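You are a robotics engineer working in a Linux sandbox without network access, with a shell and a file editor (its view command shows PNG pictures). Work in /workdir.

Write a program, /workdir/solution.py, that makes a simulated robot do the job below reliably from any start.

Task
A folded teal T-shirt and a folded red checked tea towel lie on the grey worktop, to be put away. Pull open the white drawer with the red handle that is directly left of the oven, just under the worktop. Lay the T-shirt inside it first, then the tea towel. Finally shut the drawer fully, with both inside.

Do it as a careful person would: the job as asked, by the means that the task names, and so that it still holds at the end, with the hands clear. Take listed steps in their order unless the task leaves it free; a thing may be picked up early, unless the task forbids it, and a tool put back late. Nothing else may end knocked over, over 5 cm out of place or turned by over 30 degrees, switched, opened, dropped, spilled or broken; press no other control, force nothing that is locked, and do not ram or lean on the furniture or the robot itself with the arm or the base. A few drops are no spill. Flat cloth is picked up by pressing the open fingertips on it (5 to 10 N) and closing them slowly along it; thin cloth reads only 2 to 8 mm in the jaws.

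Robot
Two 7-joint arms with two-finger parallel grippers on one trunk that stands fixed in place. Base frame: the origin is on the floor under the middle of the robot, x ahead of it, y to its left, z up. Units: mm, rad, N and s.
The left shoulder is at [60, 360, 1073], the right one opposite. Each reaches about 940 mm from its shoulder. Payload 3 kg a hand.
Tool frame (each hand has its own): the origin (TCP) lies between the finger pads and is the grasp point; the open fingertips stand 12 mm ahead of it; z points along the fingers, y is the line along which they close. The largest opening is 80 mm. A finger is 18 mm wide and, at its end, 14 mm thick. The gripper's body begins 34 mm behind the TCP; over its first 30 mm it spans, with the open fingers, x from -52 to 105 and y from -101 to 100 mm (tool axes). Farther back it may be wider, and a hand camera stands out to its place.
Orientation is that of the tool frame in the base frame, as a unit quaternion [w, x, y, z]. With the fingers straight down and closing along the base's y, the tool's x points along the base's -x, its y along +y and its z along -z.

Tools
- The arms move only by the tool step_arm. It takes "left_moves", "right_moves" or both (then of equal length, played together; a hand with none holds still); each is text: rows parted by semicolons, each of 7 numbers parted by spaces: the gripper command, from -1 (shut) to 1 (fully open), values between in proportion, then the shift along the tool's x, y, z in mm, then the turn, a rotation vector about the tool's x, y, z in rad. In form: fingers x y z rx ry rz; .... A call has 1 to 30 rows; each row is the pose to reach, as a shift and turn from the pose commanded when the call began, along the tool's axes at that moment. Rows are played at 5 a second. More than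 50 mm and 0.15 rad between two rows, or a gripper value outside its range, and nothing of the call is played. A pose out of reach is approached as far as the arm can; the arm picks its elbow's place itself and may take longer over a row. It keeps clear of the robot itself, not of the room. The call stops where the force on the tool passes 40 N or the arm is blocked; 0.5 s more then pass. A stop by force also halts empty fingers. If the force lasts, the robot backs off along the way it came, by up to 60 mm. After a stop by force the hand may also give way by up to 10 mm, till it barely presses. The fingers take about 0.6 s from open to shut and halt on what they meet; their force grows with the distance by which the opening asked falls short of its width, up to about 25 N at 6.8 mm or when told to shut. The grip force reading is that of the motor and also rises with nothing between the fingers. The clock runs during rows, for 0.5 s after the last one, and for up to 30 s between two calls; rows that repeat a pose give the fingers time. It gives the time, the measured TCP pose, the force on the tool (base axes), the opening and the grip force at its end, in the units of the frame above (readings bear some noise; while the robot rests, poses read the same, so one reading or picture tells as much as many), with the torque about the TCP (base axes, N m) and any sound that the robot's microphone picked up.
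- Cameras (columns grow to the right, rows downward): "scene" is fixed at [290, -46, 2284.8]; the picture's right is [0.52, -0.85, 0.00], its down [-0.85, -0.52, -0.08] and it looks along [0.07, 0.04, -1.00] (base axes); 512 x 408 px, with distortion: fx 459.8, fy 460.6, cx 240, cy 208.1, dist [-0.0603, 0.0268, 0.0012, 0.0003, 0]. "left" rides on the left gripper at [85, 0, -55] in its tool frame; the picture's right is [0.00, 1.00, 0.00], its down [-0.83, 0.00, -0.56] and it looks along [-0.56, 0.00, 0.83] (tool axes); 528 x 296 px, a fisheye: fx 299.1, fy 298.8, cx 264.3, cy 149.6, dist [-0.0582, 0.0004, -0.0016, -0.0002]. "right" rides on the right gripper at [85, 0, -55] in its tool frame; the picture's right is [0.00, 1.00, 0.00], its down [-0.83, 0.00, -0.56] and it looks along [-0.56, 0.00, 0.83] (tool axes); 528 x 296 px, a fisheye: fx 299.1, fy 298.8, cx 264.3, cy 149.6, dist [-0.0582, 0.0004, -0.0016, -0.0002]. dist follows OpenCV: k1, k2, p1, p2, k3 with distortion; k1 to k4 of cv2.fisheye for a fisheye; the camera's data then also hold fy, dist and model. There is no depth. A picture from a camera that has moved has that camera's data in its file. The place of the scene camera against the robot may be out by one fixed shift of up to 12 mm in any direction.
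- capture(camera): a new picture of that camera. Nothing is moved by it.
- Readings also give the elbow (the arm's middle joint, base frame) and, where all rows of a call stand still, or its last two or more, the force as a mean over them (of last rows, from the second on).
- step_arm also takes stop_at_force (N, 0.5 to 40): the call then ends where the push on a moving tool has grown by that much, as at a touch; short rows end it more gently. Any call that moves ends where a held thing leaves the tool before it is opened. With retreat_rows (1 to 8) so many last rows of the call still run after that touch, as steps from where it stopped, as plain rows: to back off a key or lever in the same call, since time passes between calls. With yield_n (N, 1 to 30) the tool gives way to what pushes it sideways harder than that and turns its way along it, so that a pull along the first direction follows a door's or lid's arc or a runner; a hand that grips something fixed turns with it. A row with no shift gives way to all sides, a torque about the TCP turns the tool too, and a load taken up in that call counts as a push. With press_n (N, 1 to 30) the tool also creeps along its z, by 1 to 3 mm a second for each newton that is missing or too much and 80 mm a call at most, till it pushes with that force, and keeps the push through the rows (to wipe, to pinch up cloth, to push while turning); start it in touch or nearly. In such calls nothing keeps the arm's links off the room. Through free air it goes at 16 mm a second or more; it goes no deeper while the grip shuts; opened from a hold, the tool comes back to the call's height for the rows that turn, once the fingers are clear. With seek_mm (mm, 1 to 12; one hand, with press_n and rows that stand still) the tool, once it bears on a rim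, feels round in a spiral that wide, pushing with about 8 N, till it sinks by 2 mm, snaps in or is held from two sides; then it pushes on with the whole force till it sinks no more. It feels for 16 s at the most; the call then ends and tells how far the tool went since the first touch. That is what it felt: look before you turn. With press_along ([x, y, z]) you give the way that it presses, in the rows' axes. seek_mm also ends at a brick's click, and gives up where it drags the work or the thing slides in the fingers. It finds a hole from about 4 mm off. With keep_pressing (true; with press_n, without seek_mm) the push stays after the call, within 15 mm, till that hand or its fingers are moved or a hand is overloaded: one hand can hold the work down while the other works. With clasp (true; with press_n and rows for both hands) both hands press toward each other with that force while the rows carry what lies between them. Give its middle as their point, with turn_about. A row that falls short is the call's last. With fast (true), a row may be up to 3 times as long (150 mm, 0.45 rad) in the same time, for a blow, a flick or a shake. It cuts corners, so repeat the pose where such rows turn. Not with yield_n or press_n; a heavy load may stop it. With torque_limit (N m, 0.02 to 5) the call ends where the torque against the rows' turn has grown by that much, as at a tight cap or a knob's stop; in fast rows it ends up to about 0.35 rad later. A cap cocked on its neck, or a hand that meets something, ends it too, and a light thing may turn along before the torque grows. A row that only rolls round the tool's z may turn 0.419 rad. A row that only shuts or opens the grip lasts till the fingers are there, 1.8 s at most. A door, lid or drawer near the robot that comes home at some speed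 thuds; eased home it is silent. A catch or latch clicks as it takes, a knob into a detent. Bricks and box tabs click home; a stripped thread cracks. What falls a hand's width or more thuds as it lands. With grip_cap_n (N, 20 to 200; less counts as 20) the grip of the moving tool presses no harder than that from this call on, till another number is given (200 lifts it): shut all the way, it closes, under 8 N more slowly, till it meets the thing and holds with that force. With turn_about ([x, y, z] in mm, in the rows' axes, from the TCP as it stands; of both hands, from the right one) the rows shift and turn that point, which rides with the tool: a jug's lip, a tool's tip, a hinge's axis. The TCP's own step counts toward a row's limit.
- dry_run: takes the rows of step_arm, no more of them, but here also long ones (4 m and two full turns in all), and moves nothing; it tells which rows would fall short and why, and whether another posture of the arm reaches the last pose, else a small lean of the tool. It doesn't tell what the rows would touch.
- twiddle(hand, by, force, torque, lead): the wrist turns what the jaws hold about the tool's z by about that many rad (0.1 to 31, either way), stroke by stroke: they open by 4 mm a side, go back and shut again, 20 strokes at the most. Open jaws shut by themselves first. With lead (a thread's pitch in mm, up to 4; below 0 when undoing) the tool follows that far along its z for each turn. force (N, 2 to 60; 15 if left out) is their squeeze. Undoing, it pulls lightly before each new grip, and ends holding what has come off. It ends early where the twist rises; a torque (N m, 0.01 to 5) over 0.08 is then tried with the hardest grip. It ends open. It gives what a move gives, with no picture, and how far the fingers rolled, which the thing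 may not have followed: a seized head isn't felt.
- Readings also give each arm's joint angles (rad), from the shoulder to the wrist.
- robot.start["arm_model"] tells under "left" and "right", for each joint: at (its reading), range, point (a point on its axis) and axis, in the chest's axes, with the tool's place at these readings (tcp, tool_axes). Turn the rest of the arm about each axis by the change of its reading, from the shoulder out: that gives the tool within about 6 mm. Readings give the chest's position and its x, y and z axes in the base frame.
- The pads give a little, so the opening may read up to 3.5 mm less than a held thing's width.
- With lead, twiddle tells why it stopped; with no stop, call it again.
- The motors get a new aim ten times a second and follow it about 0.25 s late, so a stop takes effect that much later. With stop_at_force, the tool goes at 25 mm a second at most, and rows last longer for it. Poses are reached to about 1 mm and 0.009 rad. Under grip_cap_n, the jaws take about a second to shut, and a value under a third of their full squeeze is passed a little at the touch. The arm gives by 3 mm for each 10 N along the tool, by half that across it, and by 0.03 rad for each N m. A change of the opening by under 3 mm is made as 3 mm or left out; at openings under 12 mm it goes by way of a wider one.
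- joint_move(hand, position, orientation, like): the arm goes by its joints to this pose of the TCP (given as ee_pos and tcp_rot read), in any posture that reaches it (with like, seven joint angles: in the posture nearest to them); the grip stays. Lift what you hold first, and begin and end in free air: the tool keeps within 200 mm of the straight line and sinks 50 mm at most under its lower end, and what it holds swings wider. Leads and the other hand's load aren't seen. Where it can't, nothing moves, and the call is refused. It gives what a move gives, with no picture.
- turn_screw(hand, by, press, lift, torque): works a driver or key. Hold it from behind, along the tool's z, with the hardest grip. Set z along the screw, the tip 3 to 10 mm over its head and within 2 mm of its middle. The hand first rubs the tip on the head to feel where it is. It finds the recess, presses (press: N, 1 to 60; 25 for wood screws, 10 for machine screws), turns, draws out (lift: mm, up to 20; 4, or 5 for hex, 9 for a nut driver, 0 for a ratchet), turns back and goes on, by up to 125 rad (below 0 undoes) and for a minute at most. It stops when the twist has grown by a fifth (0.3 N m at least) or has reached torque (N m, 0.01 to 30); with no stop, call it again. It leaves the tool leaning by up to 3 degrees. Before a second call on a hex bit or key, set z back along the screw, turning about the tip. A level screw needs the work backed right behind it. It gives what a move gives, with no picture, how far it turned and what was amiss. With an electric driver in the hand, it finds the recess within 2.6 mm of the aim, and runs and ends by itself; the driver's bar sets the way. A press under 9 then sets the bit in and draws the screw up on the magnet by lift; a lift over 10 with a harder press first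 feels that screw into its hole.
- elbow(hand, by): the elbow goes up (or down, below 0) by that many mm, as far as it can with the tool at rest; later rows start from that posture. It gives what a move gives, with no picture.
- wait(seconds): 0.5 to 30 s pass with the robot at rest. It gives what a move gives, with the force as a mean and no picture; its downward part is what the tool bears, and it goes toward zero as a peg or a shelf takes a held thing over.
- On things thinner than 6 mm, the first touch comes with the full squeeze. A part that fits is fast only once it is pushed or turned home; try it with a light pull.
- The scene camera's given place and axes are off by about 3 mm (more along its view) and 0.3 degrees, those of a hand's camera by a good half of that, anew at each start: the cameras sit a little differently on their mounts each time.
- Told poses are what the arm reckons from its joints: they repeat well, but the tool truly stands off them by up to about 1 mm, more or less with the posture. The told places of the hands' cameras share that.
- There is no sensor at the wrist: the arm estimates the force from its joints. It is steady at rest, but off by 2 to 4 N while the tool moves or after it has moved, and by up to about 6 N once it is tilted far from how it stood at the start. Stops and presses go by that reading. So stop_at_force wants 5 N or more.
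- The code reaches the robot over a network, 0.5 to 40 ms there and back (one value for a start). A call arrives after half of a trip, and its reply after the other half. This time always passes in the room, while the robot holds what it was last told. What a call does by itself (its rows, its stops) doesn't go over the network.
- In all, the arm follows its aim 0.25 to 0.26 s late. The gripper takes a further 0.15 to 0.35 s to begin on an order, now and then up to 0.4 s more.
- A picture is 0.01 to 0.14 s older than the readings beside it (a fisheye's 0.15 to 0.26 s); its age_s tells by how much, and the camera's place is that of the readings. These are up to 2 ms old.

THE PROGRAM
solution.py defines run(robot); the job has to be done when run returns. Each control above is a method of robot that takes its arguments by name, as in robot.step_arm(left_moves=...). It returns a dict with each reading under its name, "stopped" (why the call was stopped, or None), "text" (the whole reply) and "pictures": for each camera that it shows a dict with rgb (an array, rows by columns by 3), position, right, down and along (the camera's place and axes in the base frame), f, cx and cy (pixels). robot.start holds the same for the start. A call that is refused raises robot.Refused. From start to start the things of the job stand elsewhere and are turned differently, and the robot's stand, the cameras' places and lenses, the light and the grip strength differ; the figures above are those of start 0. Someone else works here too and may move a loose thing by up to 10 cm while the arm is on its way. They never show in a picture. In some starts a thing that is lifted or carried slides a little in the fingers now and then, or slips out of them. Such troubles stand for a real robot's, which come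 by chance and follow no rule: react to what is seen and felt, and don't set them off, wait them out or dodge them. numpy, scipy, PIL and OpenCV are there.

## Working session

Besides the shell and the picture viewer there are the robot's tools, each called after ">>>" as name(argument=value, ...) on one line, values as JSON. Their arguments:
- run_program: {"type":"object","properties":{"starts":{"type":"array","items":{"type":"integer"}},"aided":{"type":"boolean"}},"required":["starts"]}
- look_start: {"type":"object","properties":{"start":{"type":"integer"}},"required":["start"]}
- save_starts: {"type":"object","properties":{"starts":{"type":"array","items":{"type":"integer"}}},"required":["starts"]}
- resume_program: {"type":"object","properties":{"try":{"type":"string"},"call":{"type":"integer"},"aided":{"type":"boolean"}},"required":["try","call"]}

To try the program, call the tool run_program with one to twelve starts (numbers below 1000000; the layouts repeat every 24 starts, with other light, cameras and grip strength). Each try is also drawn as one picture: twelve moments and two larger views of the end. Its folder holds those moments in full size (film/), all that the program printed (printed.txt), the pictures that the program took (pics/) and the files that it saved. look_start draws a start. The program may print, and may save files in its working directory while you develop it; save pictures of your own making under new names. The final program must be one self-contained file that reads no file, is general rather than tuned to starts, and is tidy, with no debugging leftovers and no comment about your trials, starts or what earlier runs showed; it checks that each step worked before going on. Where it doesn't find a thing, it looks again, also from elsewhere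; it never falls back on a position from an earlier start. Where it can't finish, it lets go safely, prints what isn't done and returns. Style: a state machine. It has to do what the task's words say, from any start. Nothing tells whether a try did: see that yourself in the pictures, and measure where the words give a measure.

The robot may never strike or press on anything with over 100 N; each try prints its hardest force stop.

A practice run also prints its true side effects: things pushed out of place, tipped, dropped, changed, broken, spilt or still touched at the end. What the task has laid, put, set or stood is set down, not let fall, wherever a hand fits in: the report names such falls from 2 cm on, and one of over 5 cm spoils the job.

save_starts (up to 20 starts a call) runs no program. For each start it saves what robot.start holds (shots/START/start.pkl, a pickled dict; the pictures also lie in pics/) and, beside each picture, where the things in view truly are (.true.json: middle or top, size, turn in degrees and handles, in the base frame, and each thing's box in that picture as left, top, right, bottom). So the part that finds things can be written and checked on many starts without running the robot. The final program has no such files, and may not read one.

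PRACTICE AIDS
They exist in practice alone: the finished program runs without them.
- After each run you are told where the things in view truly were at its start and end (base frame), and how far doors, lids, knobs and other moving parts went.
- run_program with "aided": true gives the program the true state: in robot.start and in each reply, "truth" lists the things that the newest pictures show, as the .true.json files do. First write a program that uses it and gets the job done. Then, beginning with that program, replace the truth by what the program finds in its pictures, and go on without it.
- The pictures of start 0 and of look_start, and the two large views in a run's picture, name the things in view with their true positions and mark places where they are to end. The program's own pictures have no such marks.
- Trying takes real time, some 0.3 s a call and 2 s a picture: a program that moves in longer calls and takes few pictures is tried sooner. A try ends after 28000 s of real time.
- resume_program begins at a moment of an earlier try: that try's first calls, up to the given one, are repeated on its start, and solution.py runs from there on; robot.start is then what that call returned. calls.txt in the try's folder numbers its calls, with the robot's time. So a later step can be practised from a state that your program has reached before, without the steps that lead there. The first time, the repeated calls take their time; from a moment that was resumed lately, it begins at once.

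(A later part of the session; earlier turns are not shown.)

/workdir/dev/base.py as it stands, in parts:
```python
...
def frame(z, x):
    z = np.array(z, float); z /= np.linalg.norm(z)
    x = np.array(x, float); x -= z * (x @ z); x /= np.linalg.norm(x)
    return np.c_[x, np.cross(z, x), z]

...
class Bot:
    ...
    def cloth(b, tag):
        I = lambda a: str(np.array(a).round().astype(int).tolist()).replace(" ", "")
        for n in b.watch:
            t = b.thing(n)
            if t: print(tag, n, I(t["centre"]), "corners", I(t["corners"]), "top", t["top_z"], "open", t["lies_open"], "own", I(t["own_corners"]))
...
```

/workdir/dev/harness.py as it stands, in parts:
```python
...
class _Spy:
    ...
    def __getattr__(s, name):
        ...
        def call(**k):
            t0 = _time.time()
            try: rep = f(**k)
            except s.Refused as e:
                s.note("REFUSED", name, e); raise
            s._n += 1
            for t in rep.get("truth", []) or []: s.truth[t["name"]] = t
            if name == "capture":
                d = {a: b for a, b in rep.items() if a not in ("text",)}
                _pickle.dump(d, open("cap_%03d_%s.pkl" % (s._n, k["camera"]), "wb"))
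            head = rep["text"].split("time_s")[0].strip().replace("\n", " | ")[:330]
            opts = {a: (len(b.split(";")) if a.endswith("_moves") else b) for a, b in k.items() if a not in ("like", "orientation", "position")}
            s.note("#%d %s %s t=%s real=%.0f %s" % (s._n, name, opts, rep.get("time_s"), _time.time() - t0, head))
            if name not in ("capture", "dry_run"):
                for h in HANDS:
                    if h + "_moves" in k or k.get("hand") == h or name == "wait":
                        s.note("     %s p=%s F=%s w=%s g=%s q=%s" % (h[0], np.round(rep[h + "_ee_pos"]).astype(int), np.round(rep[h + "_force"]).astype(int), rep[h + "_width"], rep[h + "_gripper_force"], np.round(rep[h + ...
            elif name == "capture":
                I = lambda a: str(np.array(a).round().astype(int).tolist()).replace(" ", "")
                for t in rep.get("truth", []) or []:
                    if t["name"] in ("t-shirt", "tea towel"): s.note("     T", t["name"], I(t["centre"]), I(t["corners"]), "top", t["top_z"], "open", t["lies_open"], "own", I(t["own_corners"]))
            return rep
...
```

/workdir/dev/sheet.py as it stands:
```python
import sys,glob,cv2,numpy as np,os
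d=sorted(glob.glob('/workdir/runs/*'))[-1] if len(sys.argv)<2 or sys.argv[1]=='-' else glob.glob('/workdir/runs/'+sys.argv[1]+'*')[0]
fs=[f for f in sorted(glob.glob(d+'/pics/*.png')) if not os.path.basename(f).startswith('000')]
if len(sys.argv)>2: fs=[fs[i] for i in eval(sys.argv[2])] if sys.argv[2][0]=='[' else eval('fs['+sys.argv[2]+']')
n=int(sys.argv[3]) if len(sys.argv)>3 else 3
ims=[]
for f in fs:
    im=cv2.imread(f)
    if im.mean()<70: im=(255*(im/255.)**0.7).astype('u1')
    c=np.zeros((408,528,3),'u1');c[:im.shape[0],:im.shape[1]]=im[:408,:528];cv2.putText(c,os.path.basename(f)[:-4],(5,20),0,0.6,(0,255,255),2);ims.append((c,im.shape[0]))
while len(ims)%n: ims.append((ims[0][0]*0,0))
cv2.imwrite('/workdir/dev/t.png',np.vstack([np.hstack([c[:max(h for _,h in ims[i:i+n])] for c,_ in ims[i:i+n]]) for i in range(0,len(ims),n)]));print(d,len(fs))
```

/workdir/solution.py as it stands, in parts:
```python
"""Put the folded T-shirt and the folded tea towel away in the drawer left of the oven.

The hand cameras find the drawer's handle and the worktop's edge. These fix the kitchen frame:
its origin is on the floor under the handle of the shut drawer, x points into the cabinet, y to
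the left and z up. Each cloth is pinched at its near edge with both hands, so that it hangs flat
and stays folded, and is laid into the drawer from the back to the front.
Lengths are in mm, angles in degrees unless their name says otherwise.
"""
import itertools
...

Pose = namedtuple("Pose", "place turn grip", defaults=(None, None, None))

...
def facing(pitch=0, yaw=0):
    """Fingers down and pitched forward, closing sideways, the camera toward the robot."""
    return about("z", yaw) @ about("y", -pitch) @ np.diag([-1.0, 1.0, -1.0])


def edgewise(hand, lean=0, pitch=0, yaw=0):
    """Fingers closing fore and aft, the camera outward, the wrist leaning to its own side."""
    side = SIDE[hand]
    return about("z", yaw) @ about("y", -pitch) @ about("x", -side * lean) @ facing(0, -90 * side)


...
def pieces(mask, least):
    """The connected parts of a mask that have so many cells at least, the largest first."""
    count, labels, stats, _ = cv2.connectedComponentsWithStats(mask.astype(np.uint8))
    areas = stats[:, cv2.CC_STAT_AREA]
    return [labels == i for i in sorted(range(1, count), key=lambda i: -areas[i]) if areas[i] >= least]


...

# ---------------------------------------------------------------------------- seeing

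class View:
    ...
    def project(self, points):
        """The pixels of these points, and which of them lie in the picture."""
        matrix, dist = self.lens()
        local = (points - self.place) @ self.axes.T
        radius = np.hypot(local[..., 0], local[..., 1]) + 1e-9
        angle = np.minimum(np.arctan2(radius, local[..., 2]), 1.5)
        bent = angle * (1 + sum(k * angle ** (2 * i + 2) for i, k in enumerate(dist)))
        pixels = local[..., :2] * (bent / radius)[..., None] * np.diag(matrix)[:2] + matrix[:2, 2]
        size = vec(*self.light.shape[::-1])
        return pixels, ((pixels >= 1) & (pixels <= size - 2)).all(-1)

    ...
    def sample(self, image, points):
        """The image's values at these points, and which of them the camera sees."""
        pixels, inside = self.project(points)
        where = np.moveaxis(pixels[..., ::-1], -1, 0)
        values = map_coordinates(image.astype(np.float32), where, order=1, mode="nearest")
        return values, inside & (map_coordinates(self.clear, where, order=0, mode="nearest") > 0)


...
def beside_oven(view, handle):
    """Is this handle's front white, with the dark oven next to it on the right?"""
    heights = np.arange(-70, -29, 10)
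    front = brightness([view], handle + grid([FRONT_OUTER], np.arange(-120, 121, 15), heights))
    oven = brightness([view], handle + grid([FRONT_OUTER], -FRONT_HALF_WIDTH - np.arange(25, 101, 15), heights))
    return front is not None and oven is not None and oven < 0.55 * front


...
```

```bash
cd /workdir; cat dev/kin.py; cat dev/k2.py; for s in 4 0 21 5 7; do echo == $s; grep -E "^(left|right) [0-9]+" runs/008_start$s/log.txt | cut -c1-150 | grep -v "All rows\|all rows" | head -20; done
```

```text
import numpy as np,pickle
from scipy.spatial.transform import Rotation as Rot
from scipy.optimize import least_squares
S=pickle.load(open('/workdir/shots/0/start.pkl','rb'));AM=S['arm_model'];CH=np.array([0,0,1073.])
def rod(a,t):
    K=np.array([[0,-a[2],a[1]],[a[2],0,-a[0]],[-a[1],a[0],0]]);return np.eye(3)+np.sin(t)*K+(1-np.cos(t))*K@K
def fk(h,q,pts=False):
    m=AM[h];R=np.eye(3);t=np.zeros(3);P=[];A=[]
    for i in range(7):
        a=np.array(m['axis'][i]);a/=np.linalg.norm(a);p=np.array(m['point'][i])
        P.append(R@p+t+CH);A.append(R@a)
        Ri=rod(a,q[i]-m['at'][i]);t=t+R@(p-Ri@p);R=R@Ri
    pos=R@np.array(m['tcp'])+t+CH;Rt=R@np.array(m['tool_axes']).T
    return (pos,Rt,np.array(P),np.array(A)) if pts else (pos,Rt)
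def ik(h,pos,R,q0,it=200,center=0.05):
    rg=np.array(AM[h]['range']);q=np.array(q0,float);mid=rg.mean(1);half=(rg[:,1]-rg[:,0])/2
    for k in range(it):
        p,Rt,P,A=fk(h,q,True)
        e=np.r_[(pos-p)/300,Rot.from_matrix(R@Rt.T).as_rotvec()]
        J=np.vstack([np.cross(A,p-P).T/300,A.T])
        Ji=J.T@np.linalg.inv(J@J.T+1e-3*np.eye(6))
        dq=Ji@e
        if k<it-30: dq+=(np.eye(7)-np.linalg.pinv(J)@J)@(-center*((q-mid)/half)**5)
        elif np.linalg.norm(e)<1e-4: break
        dq*=min(1,0.2/(np.abs(dq).max()+1e-9));q=np.clip(q+dq,rg[:,0],rg[:,1])
    p,Rt=fk(h,q)
    return q,np.linalg.norm(pos-p),Rot.from_matrix(R@Rt.T).magnitude(),np.min(np.minimum(q-rg[:,0],rg[:,1]-q))
def frame(z,x):
    z=np.array(z,float);z/=np.linalg.norm(z);x=np.array(x,float);x-=z*(x@z);x/=np.linalg.norm(x);return np.c_[x,np.cross(z,x),z]
def follow(h,way,q=None,n=8,verbose=True):
    q=np.array(AM[h]['at']) if q is None else q
    p0,R0=fk(h,q)
    for p1,R1 in way:
        p1=np.array(p1,float);rv=Rot.from_matrix(R1@R0.T).as_rotvec();w=0
        for s in np.linspace(0,1,n+1)[1:]:
            q,e,er,m=ik(h,p0+(p1-p0)*s,Rot.from_rotvec(rv*s).as_matrix()@R0,q,it=45);w=max(w,e)
        if verbose:
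            P=fk(h,q,True)[2];print(h,p1.round(),'err %.0f/%.0f %.2f marg %.2f'%(e,w,er,m),q.round(2),'elbow',P[3].round(),'wrist',P[4].round())
        p0,R0=p1,R1
    return q
from kin import *
from base import down
def two(h,a,p,yaw=0):
    s=1 if h=='left' else -1
    return Rot.from_euler('z',yaw,degrees=True).as_matrix()@Rot.from_euler('y',-p,degrees=True).as_matrix()@Rot.from_euler('x',-s*a,degrees=True).as_matrix()@down(-90*s)
if __name__=='__main__':
  for hx,yd in [(623,20),(573,70),(623,-130),(523,-130)]:
    for h,s in [('left',1),('right',-1)]:
        print('--',hx,yd,h)
        y=yd+262+s*85;y2=yd+s*85
        follow(h,[((hx+89,y,980),two(h,20,8)),((hx+89,y,908),two(h,20,8)),((hx+100,y,1050),two(h,25,35)),((hx+100,y,1280),two(h,25,60)),((hx+60,y2,1280),two(h,20,50)),((hx-40,y2,1280),two(h,20,40)),((hx-40,y2,1100),two(h,15,20)),((max(hx-398,155)+95,y2,835),two(h,10,0))],n=5)
== 4
left 10 {'stopped': None, 'text': 'every row is in reach'} ['stopped', 'text', 'every row is in reach', 'truth', 'pictures']
left 15 every row is in reach 
left 20 every row is in reach 
left 25 every row is in reach 
right 10 {'stopped': None, 'text': 'every row is in reach'} ['stopped', 'text', 'every row is in reach', 'truth', 'pictures']
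right 15 every row is in reach 
right 20 every row is in reach 
right 25 every row is in reach 
left 10 {'stopped': None, 'text': 'every row is in reach'} ['stopped', 'text', 'every row is in reach', 'truth', 'pictures']
left 15 every row is in reach 
left 20 every row is in reach 
left 25 every row is in reach 
right 10 {'stopped': None, 'text': 'every row is in reach'} ['stopped', 'text', 'every row is in reach', 'truth', 'pictures']
right 15 every row is in reach 
right 20 every row is in reach 
right 25 every row is in reach 
== 0
left 10 {'stopped': None, 'text': 'every row is in reach'} ['stopped', 'text', 'every row is in reach', 'truth', 'pictures']
left 15 every row is in reach 
left 20 every row is in reach 
left 25 every row is in reach 
right 10 {'stopped': None, 'text': 'every row is in reach'} ['stopped', 'text', 'every row is in reach', 'truth', 'pictures']
right 15 every row is in reach 
right 20 every row is in reach 
right 25 every row is in reach 
left 10 {'stopped': None, 'text': 'every row is in reach'} ['stopped', 'text', 'every row is in reach', 'truth', 'pictures']
left 15 every row is in reach 
left 20 every row is in reach 
left 25 every row is in reach 
right 10 {'stopped': None, 'text': 'every row is in reach'} ['stopped', 'text', 'every row is in reach', 'truth', 'pictures']
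right 15 every row is in reach 
right 20 every row is in reach 
right 25 every row is in reach 
== 21
left 10 {'stopped': None, 'text': 'every row is in reach'} ['stopped', 'text', 'every row is in reach', 'truth', 'pictures']
left 15 every row is in reach 
left 20 every row is in reach 
left 25 every row is in reach 
right 10 {'stopped': None, 'text': 'right hand would fall short: row 1 (row 1: the arm is stretched; short by 42.0 mm and 0.087 rad; no clear posture 
right 15 right hand would fall short: row 1 (row 1: the arm is stretched; short by 11.0 mm and 0.017 rad; no clear posture reaches the last pose from 
right 20 every row is in reach 
right 25 every row is in reach 
left 10 {'stopped': None, 'text': 'every row is in reach'} ['stopped', 'text', 'every row is in reach', 'truth', 'pictures']
left 15 every row is in reach 
left 20 every row is in reach 
left 25 every row is in reach 
right 10 {'stopped': None, 'text': 'every row is in reach'} ['stopped', 'text', 'every row is in reach', 'truth', 'pictures']
right 15 every row is in reach 
right 20 every row is in reach 
right 25 every row is in reach 
== 5
left 10 {'stopped': None, 'text': 'every row is in reach'} ['stopped', 'text', 'every row is in reach', 'truth', 'pictures']
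left 15 every row is in reach 
left 20 every row is in reach 
left 25 every row is in reach 
right 10 {'stopped': None, 'text': 'every row is in reach'} ['stopped', 'text', 'every row is in reach', 'truth', 'pictures']
right 15 every row is in reach 
right 20 every row is in reach 
right 25 every row is in reach 
left 10 {'stopped': None, 'text': 'every row is in reach'} ['stopped', 'text', 'every row is in reach', 'truth', 'pictures']
left 15 every row is in reach 
left 20 every row is in reach 
left 25 every row is in reach 
right 10 {'stopped': None, 'text': 'every row is in reach'} ['stopped', 'text', 'every row is in reach', 'truth', 'pictures']
right 15 every row is in reach 
right 20 every row is in reach 
right 25 every row is in reach 
== 7
left 10 {'stopped': None, 'text': 'every row is in reach'} ['stopped', 'text', 'every row is in reach', 'truth', 'pictures']
left 15 every row is in reach 
left 20 every row is in reach 
left 25 every row is in reach 
right 10 {'stopped': None, 'text': 'every row is in reach'} ['stopped', 'text', 'every row is in reach', 'truth', 'pictures']
right 15 every row is in reach 
right 20 every row is in reach 
right 25 every row is in reach 
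left 10 {'stopped': None, 'text': 'every row is in reach'} ['stopped', 'text', 'every row is in reach', 'truth', 'pictures']
left 15 every row is in reach 
left 20 every row is in reach 
left 25 every row is in reach 
right 10 {'stopped': None, 'text': 'every row is in reach'} ['stopped', 'text', 'every row is in reach', 'truth', 'pictures']
right 15 every row is in reach 
right 20 every row is in reach 
right 25 every row is in reach 
```

```bash
cd /workdir/dev; python3 sheet.py 008_start1 : 4; cp t.png t1.png; python3 sheet.py 008_start4 : 4
```

```text
/workdir/runs/008_start1 12
/workdir/runs/008_start4 12
```

View /workdir/dev/t1.png

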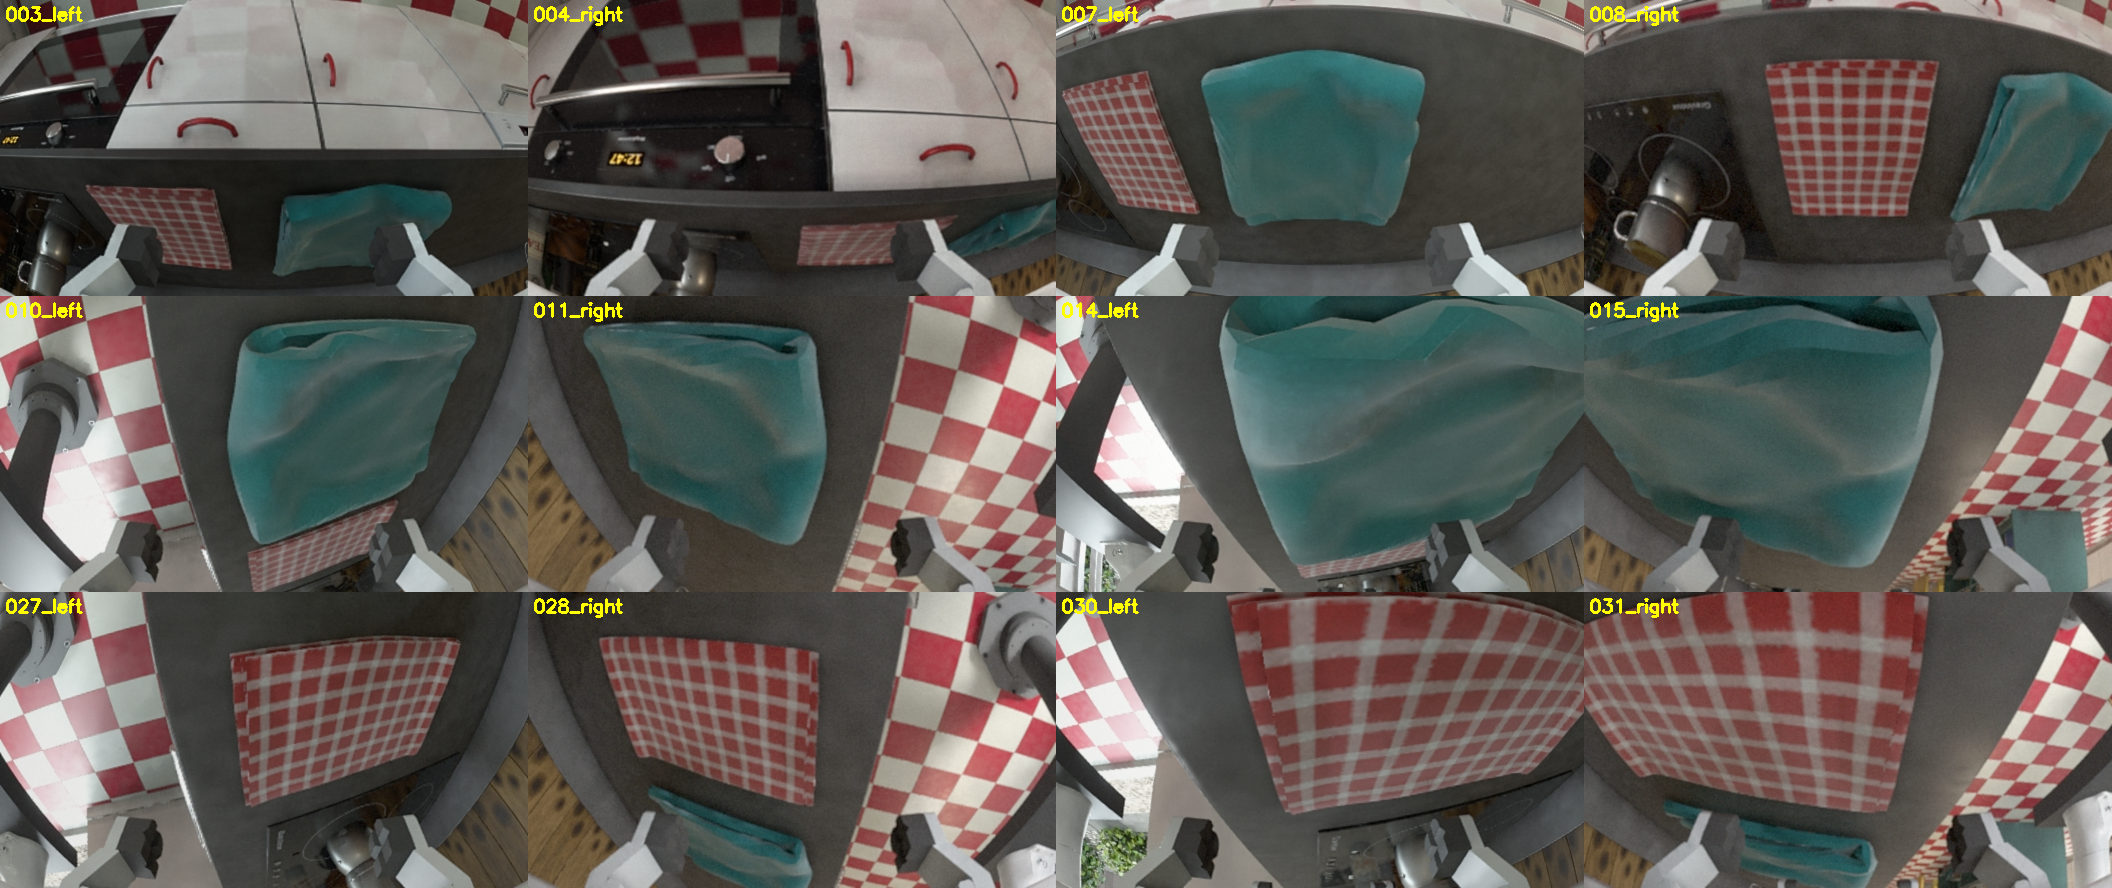

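View /workdir/dev/t.png

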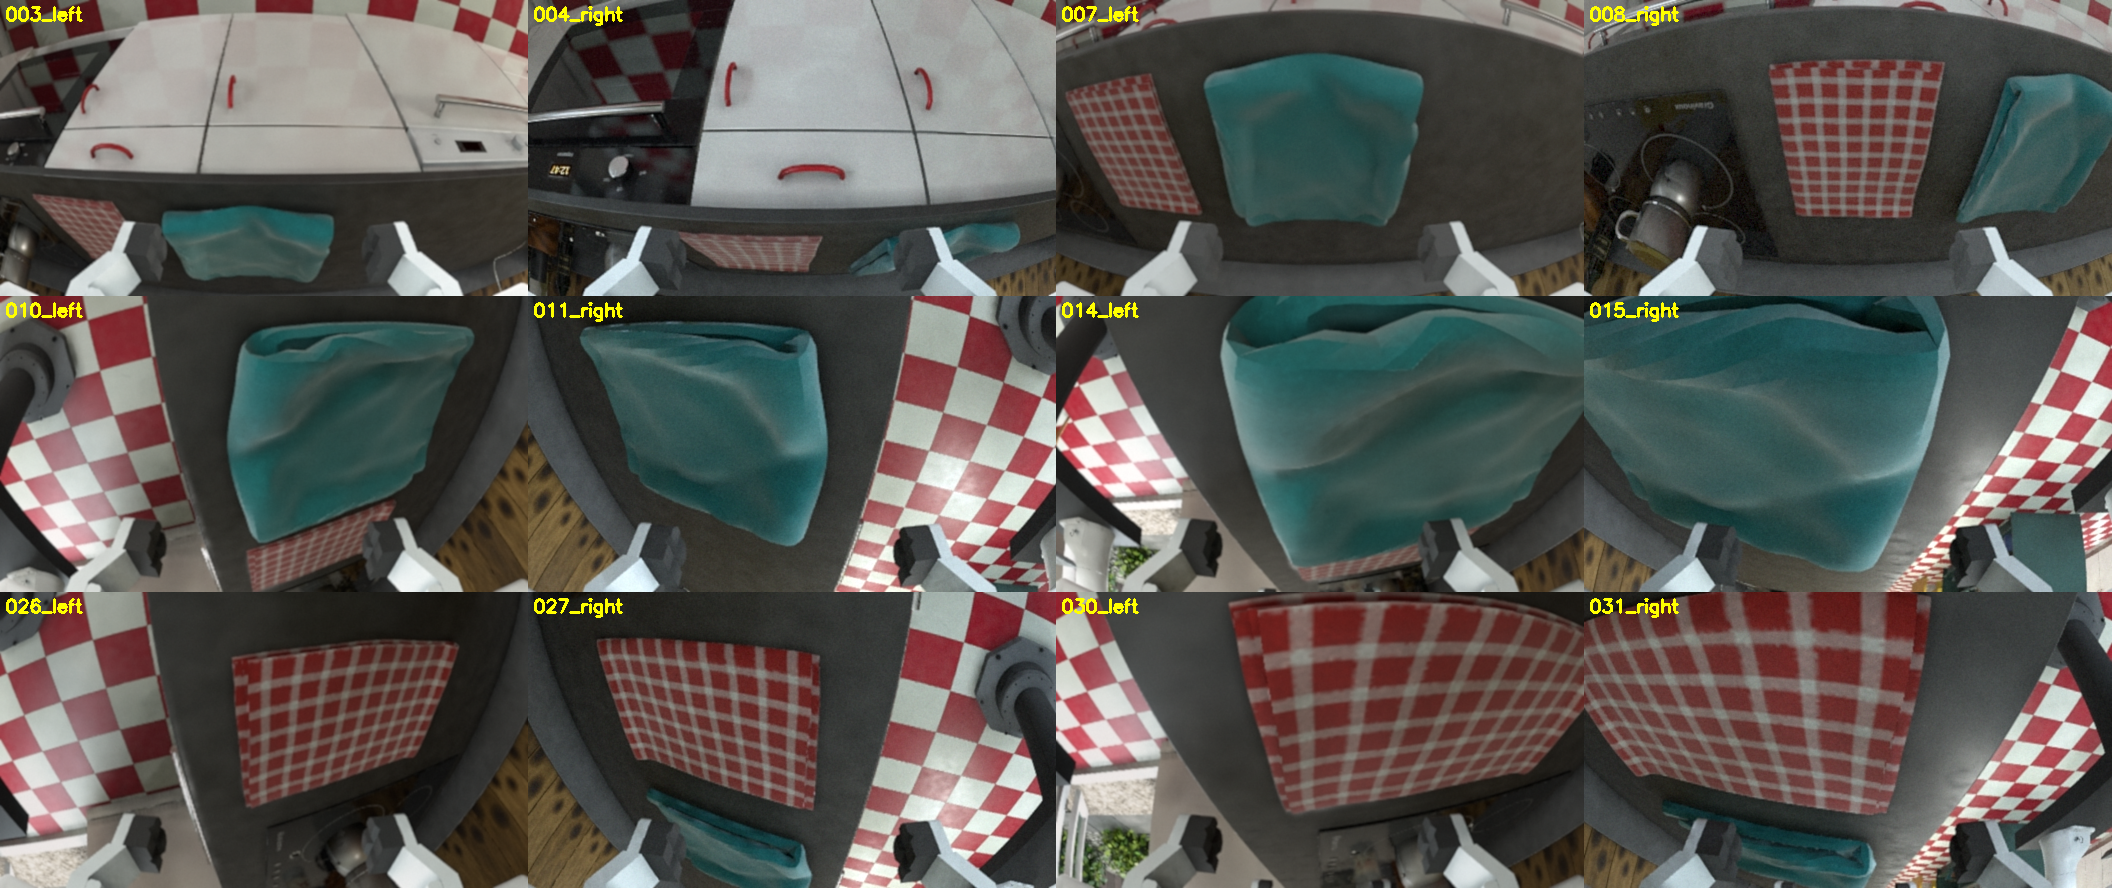

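```bash
cd /workdir/dev; cat > off.py <<'E'
import glob,pickle,numpy as np,cv2,re,sys,importlib
class FakeArms:
    def __init__(s,pic,origin=np.zeros(3),width=80):
        s.origin=np.array(origin,float);s.axes=np.eye(3);s.w=width
        y=np.array(pic['right']);d=np.array(pic['down']);a=np.array(pic['along'])
        x=-0.83*d-0.56*a;x/=np.linalg.norm(x);z=np.cross(x,y);s.R=np.c_[x,y,z]
        s.p=np.array(pic['position'])-s.R@np.array([85,0,-55.])
    def to_frame(s,p): return np.array(p,float)-s.origin
    def width(s,h): return s.w
    def place(s,h): return s.p-s.origin
    def turn(s,h): return s.R
def caps(run):
    out=[]
    for f in sorted(glob.glob(glob.glob('/workdir/runs/'+run)[0]+'/cap_*.pkl')):
        d=pickle.load(open(f,'rb'));h=f.split('_')[-1][:-4]
        out.append((h,d['pictures'][h],{t['name']:t for t in d.get('truth') or []},d))
    return out
E
cat > t_col.py <<'E'
from off import *
rows=[]
for s in (1,4,0,21,5,7):
    c=caps('008_start%d'%s);row=[]
    for i in (2,5,8):
        rgb=cv2.GaussianBlur(c[i][1]['rgb'].astype('f4'),(0,0),1.0)+4
        r,g,b=np.log(rgb).transpose(2,0,1)
        t=(g+b)/2-r
        im=cv2.applyColorMap(np.clip(128+t*200,0,255).astype('u1'),cv2.COLORMAP_JET)
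        row.append(im)
        if i==2: row.append(np.ascontiguousarray(c[i][1]['rgb'][:,:,::-1]))
    rows.append(np.hstack(row))
cv2.imwrite('t.png',cv2.resize(np.vstack(rows),None,fx=0.75,fy=0.75,interpolation=cv2.INTER_AREA))
E
python3 t_col.py
```

```text
(no output)
```

View /workdir/dev/t.png

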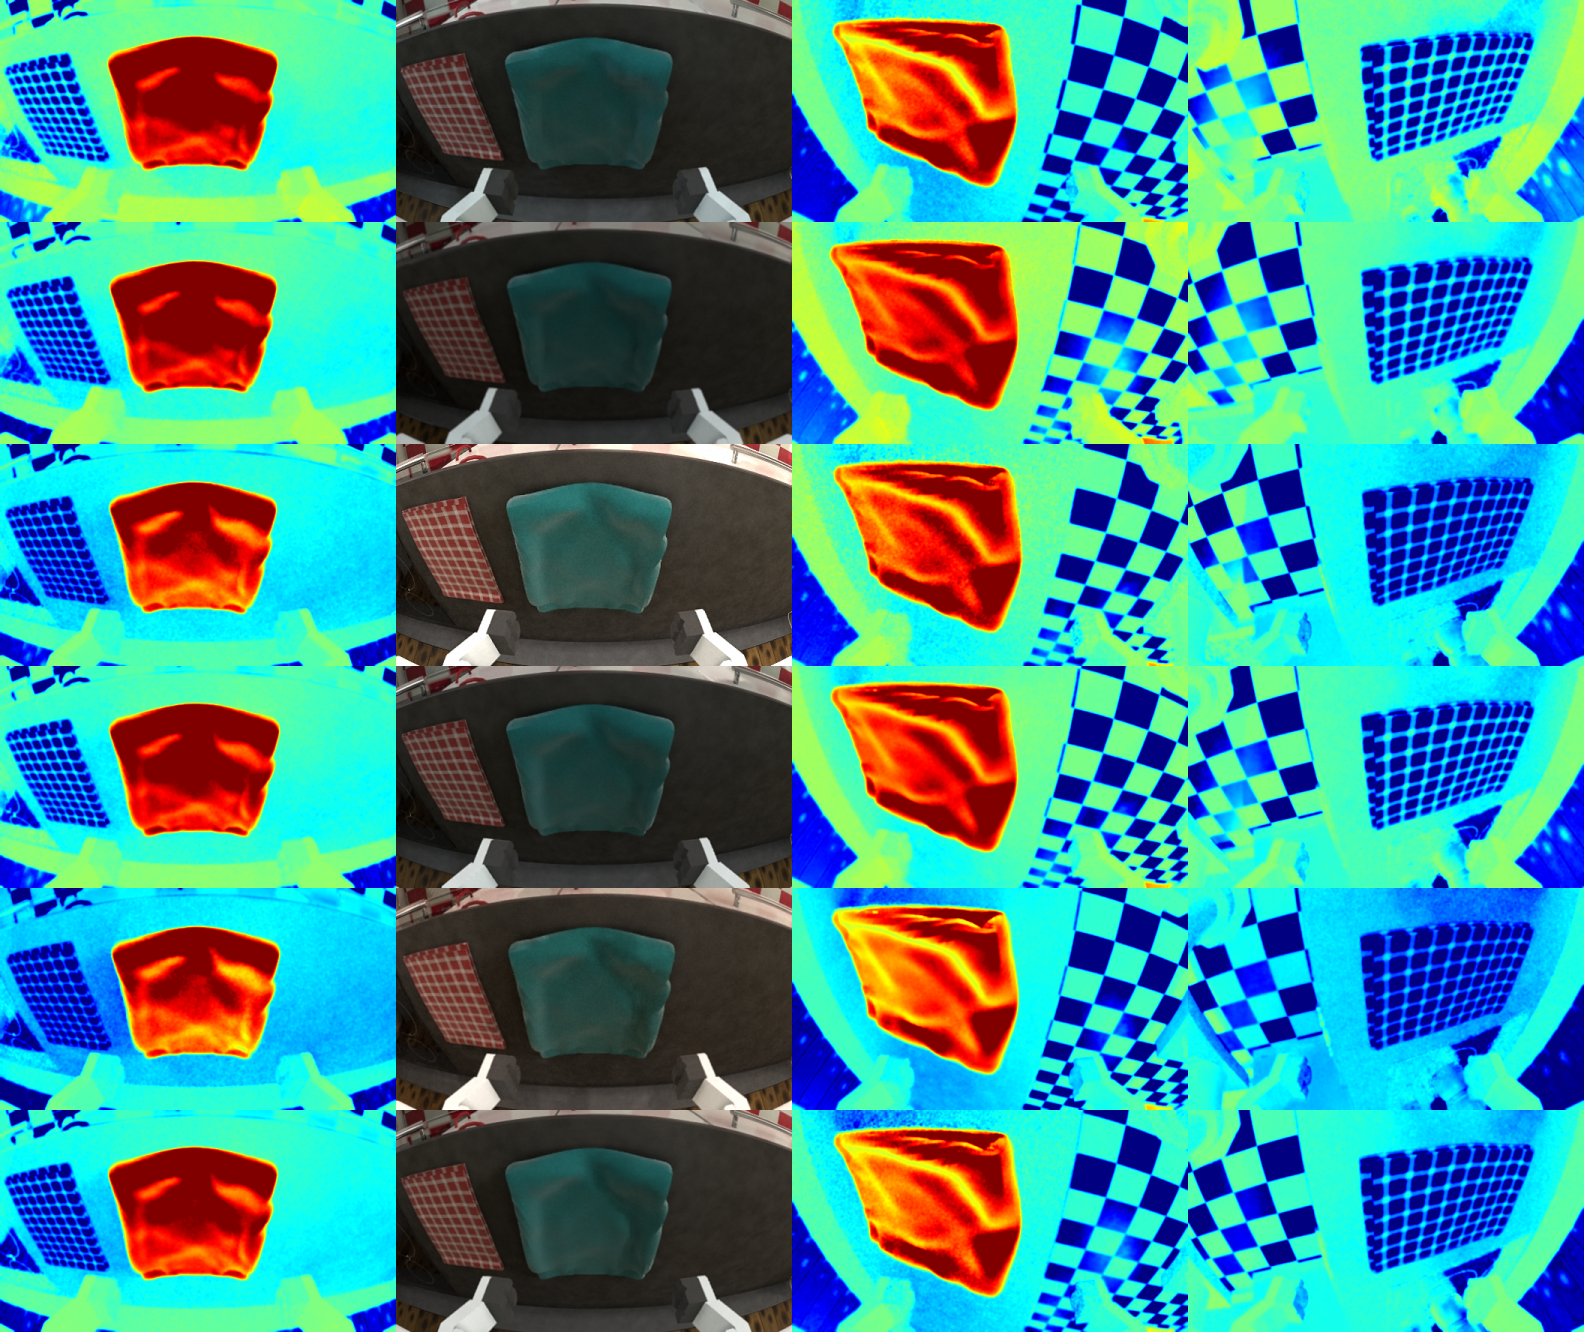

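```bash
cd /workdir/dev; cp p1.py p1_old.py; python3 - <<'E'
s=open('p1.py').read()
head=s[:s.index('# ---------------------------------------------------------------------------- seeing')]
open('/tmp/head.txt','w').write(head)
E
cat > p1.py <<'E'
"""Put the folded T-shirt and the folded tea towel away in the drawer left of the oven.

The hand cameras find the drawer's handle and the worktop's edge. These fix the kitchen frame:
its origin is the middle of the shut drawer's handle, x points into the cabinet, y to the left
and z up. Each cloth is pinched at its near edge with both hands, so that it hangs flat and
stays folded, and is laid into the drawer from the back to the front.
Lengths are in mm, forces in N, angles in degrees.
"""
import itertools
from collections import Counter, namedtuple
from enum import Enum, auto

import cv2
import numpy as np
from scipy.ndimage import gaussian_filter1d, map_coordinates
from scipy.optimize import least_squares
from scipy.spatial import cKDTree
from scipy.spatial.transform import Rotation
from scipy.stats import siegelslopes

HANDS = ("left", "right")
SIDE = {"left": 1, "right": -1}
OTHER = {"left": "right", "right": "left"}
OPEN, AJAR, SHUT = 1.0, 0.1, -1.0

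# The robot.
FINGERTIP = np.array([9.0, 14.0, 12.0])  # half width, thickness, reach beyond the TCP
HANDLE_STOP_X = 157                      # nearer than this, the drawer meets the robot's stand
MAX_ROWS = 30

# The drawer's build, in the kitchen frame.
BOW_SPAN, BOW_DEPTH, BOW_RADIUS = 48, 35, 5
FRONT_OUTER, FRONT_INNER, FRONT_TOP, FRONT_HALF_WIDTH = 37, 55, 56, 180
INNER_HALF_WIDTH, WALL, RIM, FLOOR = 145, 15, 31, -60
WORKTOP_UNDERSIDE, WORKTOP, WORKTOP_DEPTH = 61, 81, 540
TRAVEL = 397

CELL = 4  # the mesh of the maps drawn of cloth

Pose = namedtuple("Pose", "place turn grip", defaults=(None, None, None))

# inset, pitch: of the pinch at the near edge. firm: the jaws' reading with every layer in them.
# droop: how much longer it hangs than it lies. bed: the height of what it is laid on.
Cloth = namedtuple("Cloth", "name colour thickness inset pitch firm droop bed")
SHIRT = Cloth("T-shirt", "teal", thickness=20, inset=22, pitch=8, firm=4.0, droop=30, bed=FLOOR)
TOWEL = Cloth("tea towel", "red", thickness=6, inset=25, pitch=3, firm=2.4, droop=10, bed=FLOOR + 30)


# ---------------------------------------------------------------------------- geometry

def vec(*values):
    return np.array(values, float)


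def about(axis, degrees):
    return Rotation.from_euler(axis, degrees, degrees=True).as_matrix()


def turn_between(start, end):
    return Rotation.from_matrix(end @ start.T).as_rotvec()


def facing(pitch=0, yaw=0):
    """Fingers down and pitched forward, closing sideways, the camera toward the robot."""
    return about("z", yaw) @ about("y", -pitch) @ np.diag([-1.0, 1.0, -1.0])


def edgewise(hand, lean=0, pitch=0, yaw=0):
    """Fingers closing fore and aft, the camera outward, the wrist leaning to its own side."""
    side = SIDE[hand]
    return about("z", yaw) @ about("y", -pitch) @ about("x", -side * lean) @ facing(0, -90 * side)


def tip_drop(turn):
    """How far the lowest corner of the open fingertips lies under the TCP."""
    return float(np.abs(turn[2]) @ (FINGERTIP + vec(0, 40, 0)))


def grid(xs, ys, zs):
    return np.stack(np.meshgrid(xs, ys, zs, indexing="ij"), -1).astype(float)


def level(xs, ys, z):
    """A level map's points, between these bounds of x and y."""
    return grid(np.arange(*xs, CELL), np.arange(*ys, CELL), [z])[:, :, 0]


def pieces(mask, least):
    """The connected parts of a mask that have so many cells at least, the largest first."""
    count, labels, stats, _ = cv2.connectedComponentsWithStats(mask.astype(np.uint8))
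    areas = stats[:, cv2.CC_STAT_AREA]
    return [labels == i for i in sorted(range(1, count), key=lambda i: -areas[i]) if areas[i] >= least]


def morph(mask, operation, size):
    kernel = np.ones((size, size), np.uint8)
    return cv2.morphologyEx(np.pad(mask.astype(np.uint8), size), operation, kernel)[size:-size, size:-size] > 0


# ---------------------------------------------------------------------------- seeing

class View:
    """A hand camera's picture, which is asked about points of the arms' working frame."""

    def __init__(self, picture, arms, hand):
        self.picture, self.arms = picture, arms
        rgb = cv2.GaussianBlur(np.asarray(picture["rgb"], np.float32), (0, 0), 0.8)
        self.light = rgb.mean(2)
        red, green, blue = np.moveaxis(np.log(rgb + 4), -1, 0)
        redness, yellowness = red - green, green - blue
        grey = (np.abs(redness) < 0.25) & (np.abs(yellowness) < 0.3)
        if grey.any():
            redness, yellowness = redness - np.median(redness[grey]), yellowness - np.median(yellowness[grey])
        self.colours = {"red": (redness > 0.36) & (yellowness < 0.5 * redness),
                        "teal": redness + yellowness / 2 < -0.22}
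        self.clear = np.ones(self.light.shape, np.uint8)
        half = arms.width(hand) / 2
        for side in (1, -1):
            finger = grid([-13, 13], side * vec(half - 3, half + 28), [-36, 15]).reshape(-1, 3)
            outline, _ = self.project(arms.place(hand) + finger @ arms.turn(hand).T)
            cv2.fillConvexPoly(self.clear, cv2.convexHull(outline.astype(np.int32)), 0)

    @property
    def place(self):
        return self.arms.to_frame(self.picture["position"])

    @property
    def axes(self):
        return np.array([self.picture[k] for k in ("right", "down", "along")], float) @ self.arms.axes

    def lens(self):
        p = self.picture
        matrix = np.array([[p["f"], 0, p["cx"]], [0, p.get("fy", p["f"]), p["cy"]], [0, 0, 1]], float)
        return matrix, np.array(p.get("dist", (0, 0, 0, 0)), float)[:4]

    def project(self, points):
        """The pixels of these points, and which of them lie in the picture."""
        matrix, dist = self.lens()
        local = (points - self.place) @ self.axes.T
        radius = np.hypot(local[..., 0], local[..., 1]) + 1e-9
        angle = np.minimum(np.arctan2(radius, local[..., 2]), 1.5)
        bent = angle * (1 + sum(k * angle ** (2 * i + 2) for i, k in enumerate(dist)))
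        pixels = local[..., :2] * (bent / radius)[..., None] * np.diag(matrix)[:2] + matrix[:2, 2]
        size = vec(*self.light.shape[::-1])
        return pixels, ((pixels >= 1) & (pixels <= size - 2)).all(-1)

    def ray(self, pixel):
        x, y = cv2.fisheye.undistortPoints(np.reshape(pixel, (1, 1, 2)).astype(float), *self.lens())[0, 0]
        direction = vec(x, y, 1) @ self.axes
        return direction / np.linalg.norm(direction)

    def sample(self, image, points):
        """The image's values at these points, and which of them the camera sees."""
        pixels, inside = self.project(points)
        where = np.moveaxis(pixels[..., ::-1], -1, 0)
        values = map_coordinates(image.astype(np.float32), where, order=1, mode="nearest")
        return values, inside & (map_coordinates(self.clear, where, order=0, mode="nearest") > 0)


def bow(middle, count):
    angle = np.linspace(-np.pi / 2, np.pi / 2, count)
    return middle + np.c_[BOW_DEPTH * (1 - np.cos(angle)), BOW_SPAN * np.sin(angle), np.zeros(count)]


def fit_bow(views, blobs, guess):
    """Fit a level bow handle to one red blob in each view: its middle and the misfit."""
    spots = [np.argwhere(blob)[::2, ::-1].astype(float) for blob in blobs]
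    gaps = [cv2.distanceTransform((~blob).astype(np.uint8), cv2.DIST_L2, 3) for blob in blobs]

    def misfit(shift):
        parts = []
        for view, spot, gap in zip(views, spots, gaps):
            scale = np.linalg.norm(guess - view.place) / view.picture["f"]
            curve, _ = view.project(bow(guess + shift, 161))
            parts.append(cKDTree(curve).query(spot)[0] * scale / np.sqrt(len(spot)))
            off, seen = view.sample(gap, bow(guess + shift, 25)[2:-2])
            parts.append(off * seen * scale / np.sqrt(len(off)))
        return np.concatenate(parts)

    fit = least_squares(misfit, np.ones(3), diff_step=0.05, x_scale=10, max_nfev=30)
    return guess + fit.x, float(np.sqrt(2 * fit.cost / len(views)))


def brightness(view, points):
    values, seen = view.sample(view.light, points)
    return float(np.median(values[seen])) if seen.mean() > 0.3 else None


def beside_oven(view, handle):
    """Is this handle's front white, with the dark oven next to it on the right?"""
    heights = np.arange(-70, -29, 10)
    front = brightness(view, handle + grid([FRONT_OUTER], np.arange(-120, 121, 15), heights))
    oven = brightness(view, handle + grid([FRONT_OUTER], -FRONT_HALF_WIDTH - np.arange(25, 101, 15), heights))
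    return front is not None and oven is not None and oven < 0.55 * front


def find_handle(views):
    """The middle of the highest level red handle left of the oven, from two views."""
    blobs = [[b for b in pieces(v.colours["red"], 60) if b.sum() < 4000] for v in views]
    rays = [[v.ray(np.argwhere(b).mean(0)[::-1]) for b in found] for v, found in zip(views, blobs)]
    candidates = []
    for (first, ray_a), (second, ray_b) in itertools.product(*map(zip, blobs, rays)):
        lengths = np.linalg.lstsq(np.c_[ray_a, -ray_b], views[1].place - views[0].place, rcond=None)[0]
        a, b = views[0].place + lengths[0] * ray_a, views[1].place + lengths[1] * ray_b
        if lengths.min() < 100 or lengths.max() > 800 or np.linalg.norm(a - b) > 18:
            continue
        middle, misfit = fit_bow(views, (first, second), (a + b) / 2 - vec(BOW_DEPTH / 3, 0, 0))
        if misfit < BOW_RADIUS and any(beside_oven(view, middle) for view in views):
            candidates.append(middle)
    return max(candidates, key=lambda middle: middle[2], default=None)


def refine_handle(views, guess):
    """The middle of the handle that all of these views show near the guess."""
    blobs = []
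    for view in views:
        curve, _ = view.project(bow(guess, 25))
        tree, reach = cKDTree(curve), 25 * view.picture["f"] / np.linalg.norm(guess - view.place)
        near = [b for b in pieces(view.colours["red"], 30) if tree.query(np.argwhere(b)[::5, ::-1])[0].max() < reach]
        if not near:
            return None
        blobs.append(np.any(near, axis=0))
    middle, misfit = fit_bow(views, blobs, guess)
    return middle if misfit < BOW_RADIUS else None


def find_worktop_edge(views, handle):
    """The line where the dark worktop hides the white fronts: its x from the handle, and its yaw."""
    xs, ys = np.arange(-70.0, 70.0), np.arange(-FRONT_HALF_WIDTH + 20, 500.0, 8)
    points = handle + grid(xs, ys, [WORKTOP_UNDERSIDE])[:, :, 0]
    lines = []
    for view in views:
        light, seen = view.sample(view.light, points)
        fall = gaussian_filter1d(light, 1.5, axis=0, order=1)
        row = np.clip(fall.argmin(0), 8, len(xs) - 9)
        column = np.arange(len(ys))
        good = seen[row - 8, column] & seen[row + 8, column] & (light[row + 8, column] < 0.6 * light[row - 8, column])
        if good.sum() >= 25:
            slope, offset = siegelslopes(xs[row][good], ys[good])
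            good &= np.abs(xs[row] - offset - slope * ys) < 3
            if good.sum() >= 25:
                lines.append(np.polyfit(ys[good], xs[row][good], 1))
    if not lines:
        return None
    slope, offset = np.mean(lines, 0)
    return offset, -np.degrees(np.arctan(slope))


def cloth_map(views, cloth, points, weave=7):
    """The cells of a map that show this cloth in every view that sees them.

    Gaps of up to `weave` cells, such as the white lines of a check, count as cloth.
    """
    agreed, seen_at_all = np.ones(points.shape[:-1], bool), np.zeros(points.shape[:-1], bool)
    for view in views:
        share, seen = view.sample(view.colours[cloth.colour], points)
        agreed &= ~seen | morph((share > 0.5) & seen, cv2.MORPH_CLOSE, weave)
        seen_at_all |= seen
    return agreed & seen_at_all


class Outline:
    """The shape of a cloth on the worktop; u runs away from the robot along it, v across it."""

    def __init__(self, cells):
        self.cells = cells
        self.middle = cells.mean(0)
        self.yaw = (cv2.minAreaRect(cells[:, :2].astype(np.float32))[2] + 45) % 90 - 45
        self.u, self.v, _ = (cells @ about("z", self.yaw)).T
        self.length, self.width = np.ptp(self.u) + CELL, np.ptp(self.v) + CELL
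        self.is_flat = len(cells) * CELL ** 2 > 0.8 * self.length * self.width and self.width > 190

    def corner_grips(self, inset):
        """For each hand a point so far in from the near edge, toward that hand's corner."""
        hem = self.v[self.u < self.u.min() + 90]
        grips = {}
        for hand in HANDS:
            v = (hem.min() + hem.max()) / 2 + SIDE[hand] * max(72, 0.3 * self.width)
            u = self.u[np.abs(self.v - v) <= np.abs(self.v - v).min() + 10].min() - CELL / 2
            grips[hand] = about("z", self.yaw) @ vec(u + inset, v, WORKTOP)
        return grips


def find_on_worktop(views, cloth, edge):
    points = level((edge + 8, WORKTOP_DEPTH), (-600, 750), WORKTOP + cloth.thickness)
    found = pieces(morph(cloth_map(views, cloth, points), cv2.MORPH_OPEN, 3), 100)
    return Outline(points[found[0]]) if found else None
E
cat > t_loc.py <<'E'
from off import *
exec(open('p1.py').read())
import time
rows=[]
for s in (1,4,0,21,5,7):
    c=caps('008_start%d'%s)
    H=np.array(c[0][2]['cooker side drawer']['handles'][0]) if 'cooker side drawer' in c[0][2] else None
    T={}
    for x in c: T.update(x[2])
    H=np.array(T['cooker side drawer']['handles'][0])
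    V=[View(p,FakeArms(p,H),h) for h,p,_,_ in c]
    t0=time.time();hh=find_handle(V[:2]);print(s,'handle',hh.round(1),'refine',refine_handle(V[:2],hh).round(1),np.round(find_worktop_edge(V[:2],hh),2),'t',round(time.time()-t0,2))
    row=[]
    for cl,name,idx in ((SHIRT,'t-shirt',(2,4,6)),(TOWEL,'tea towel',(2,8,10))):
        cor=np.array(T[name]['corners'])-H
        if s==1: print(name,cor.round().tolist())
        for i in idx:
            o=find_on_worktop(V[i:i+2],cl,-4)
            g=o.corner_grips(0)
            print('  ',cl.name,i,'mid',o.middle.round()[:2],'yaw %.1f L %.0f W %.0f'%(o.yaw,o.length,o.width),o.is_flat,g['left'].round()[:2],g['right'].round()[:2])
            pts=level((4,WORKTOP_DEPTH),(-600,750),WORKTOP+cl.thickness)
            m=cloth_map(V[i:i+2],cl,pts)
            row.append((m[::-1,::-1]*255).astype('u1'))
    rows.append(np.hstack(row))
cv2.imwrite('t.png',np.vstack(rows))
E
python3 t_loc.py
```

```text
1 handle [ 1.8 -2.4 -4.3] refine [ 1.6 -2.4 -4.2] [-5.05  0.35] t 0.59
t-shirt [[67.0, 121.0, 107.0], [405.0, 116.0, 83.0], [405.0, 406.0, 83.0], [65.0, 400.0, 107.0]]
   T-shirt 2 mid [223. 258.] yaw 0.0 L 376 W 320 True [ 54. 354.] [ 50. 162.]
   T-shirt 4 mid [224. 260.] yaw 0.0 L 368 W 308 True [ 62. 354.] [ 54. 170.]
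   T-shirt 6 mid [195. 257.] yaw 0.0 L 356 W 540 False [ 62. 430.] [ 58. 106.]
tea towel [[65.0, -216.0, 82.0], [392.0, -216.0, 82.0], [391.0, 12.0, 83.0], [60.0, 16.0, 82.0]]
   tea towel 2 mid [ 223. -104.] yaw 0.0 L 340 W 228 True [ 58. -32.] [  58. -176.]
   tea towel 8 mid [ 231. -101.] yaw 0.0 L 344 W 232 True [ 62. -30.] [  62. -174.]
   tea towel 10 mid [ 234. -100.] yaw 0.0 L 340 W 248 True [ 66. -28.] [  66. -176.]
4 handle [ 3.5  0.5 -0.6] refine [ 3.2  0.6 -0.4] [-4.86 -0.12] t 0.37
   T-shirt 2 mid [229. 261.] yaw 0.0 L 380 W 320 True [ 54. 356.] [ 58. 164.]
   T-shirt 4 mid [222. 259.] yaw 0.0 L 364 W 300 True [ 54. 350.] [ 54. 170.]
   T-shirt 6 mid [199. 273.] yaw -3.3 L 366 W 550 False [ 65. 455.] [ 62. 125.]
   tea towel 2 mid [231. -99.] yaw 0.0 L 344 W 232 True [ 62. -28.] [  66. -172.]
   tea towel 8 mid [230. -99.] yaw 0.0 L 340 W 228 True [ 62. -26.] [  62. -170.]
   tea towel 10 mid [237. -93.] yaw 0.0 L 360 W 264 False [ 66. -15.] [  66. -173.]
0 handle [-3.   4.4 -1.3] refine [-3.1  4.4 -1.3] [-6.05 -0.46] t 0.88
   T-shirt 2 mid [222. 262.] yaw -0.9 L 370 W 316 True [ 50. 357.] [ 50. 168.]
   T-shirt 4 mid [221. 260.] yaw 0.0 L 364 W 308 True [ 54. 352.] [ 58. 168.]
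   T-shirt 6 mid [194. 268.] yaw -2.2 L 354 W 534 False [ 62. 446.] [ 62. 125.]
   tea towel 2 mid [226. -95.] yaw 0.0 L 344 W 228 True [ 58. -22.] [  58. -166.]
   tea towel 8 mid [ 229. -100.] yaw 0.0 L 340 W 232 True [ 62. -30.] [  62. -174.]
   tea towel 10 mid [ 240. -100.] yaw -2.8 L 362 W 293 False [62. -8.] [  62. -184.]
21 handle [ 7.3 -0.6 -5.8] refine [ 7.3 -0.5 -5.8] [-3.9 -0.1] t 0.57
   T-shirt 2 mid [227. 262.] yaw 0.0 L 380 W 320 True [ 54. 358.] [ 54. 166.]
   T-shirt 4 mid [223. 260.] yaw 0.0 L 364 W 300 True [ 54. 350.] [ 54. 170.]
   T-shirt 6 mid [178. 254.] yaw -2.9 L 344 W 537 False [ 62. 421.] [58. 99.]
   tea towel 2 mid [ 225. -101.] yaw 0.0 L 340 W 228 True [ 58. -30.] [  62. -174.]
   tea towel 8 mid [ 230. -101.] yaw 0.0 L 344 W 228 True [ 58. -30.] [  62. -174.]
   tea towel 10 mid [ 231. -101.] yaw 0.0 L 344 W 248 True [ 62. -28.] [  62. -176.]
5 handle [ 0.4  1.3 -3.8] refine [ 0.4  1.3 -3.8] [-5.66  0.22] t 0.66
   T-shirt 2 mid [223. 263.] yaw 0.0 L 372 W 320 True [ 54. 358.] [ 54. 166.]
   T-shirt 4 mid [223. 262.] yaw 0.0 L 368 W 304 True [ 54. 353.] [ 58. 171.]
   T-shirt 6 mid [196. 260.] yaw 0.8 L 363 W 549 False [ 58. 436.] [ 62. 107.]
   tea towel 2 mid [224. -98.] yaw 0.0 L 344 W 236 True [ 58. -26.] [  62. -170.]
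   tea towel 8 mid [229. -98.] yaw 0.0 L 340 W 228 True [ 58. -26.] [  62. -170.]
   tea towel 10 mid [241. -98.] yaw 0.0 L 360 W 280 False [ 62. -14.] [  66. -182.]
7 handle [-1.2 -2.1 -0.6] refine [-1.3 -2.1 -0.5] [-5.87 -0.29] t 0.5
   T-shirt 2 mid [224. 263.] yaw 0.0 L 376 W 320 True [ 54. 358.] [ 50. 166.]
   T-shirt 4 mid [222. 262.] yaw 0.0 L 368 W 308 True [ 54. 352.] [ 54. 168.]
   T-shirt 6 mid [196. 253.] yaw 1.5 L 355 W 517 False [ 62. 421.] [ 62. 111.]
   tea towel 2 mid [ 224. -100.] yaw 0.0 L 348 W 232 True [ 54. -28.] [  58. -172.]
   tea towel 8 mid [ 227. -100.] yaw 0.0 L 340 W 232 True [ 58. -28.] [  62. -172.]
   tea towel 10 mid [ 245. -100.] yaw 0.0 L 368 W 300 False [ 62. -10.] [  62. -190.]
```

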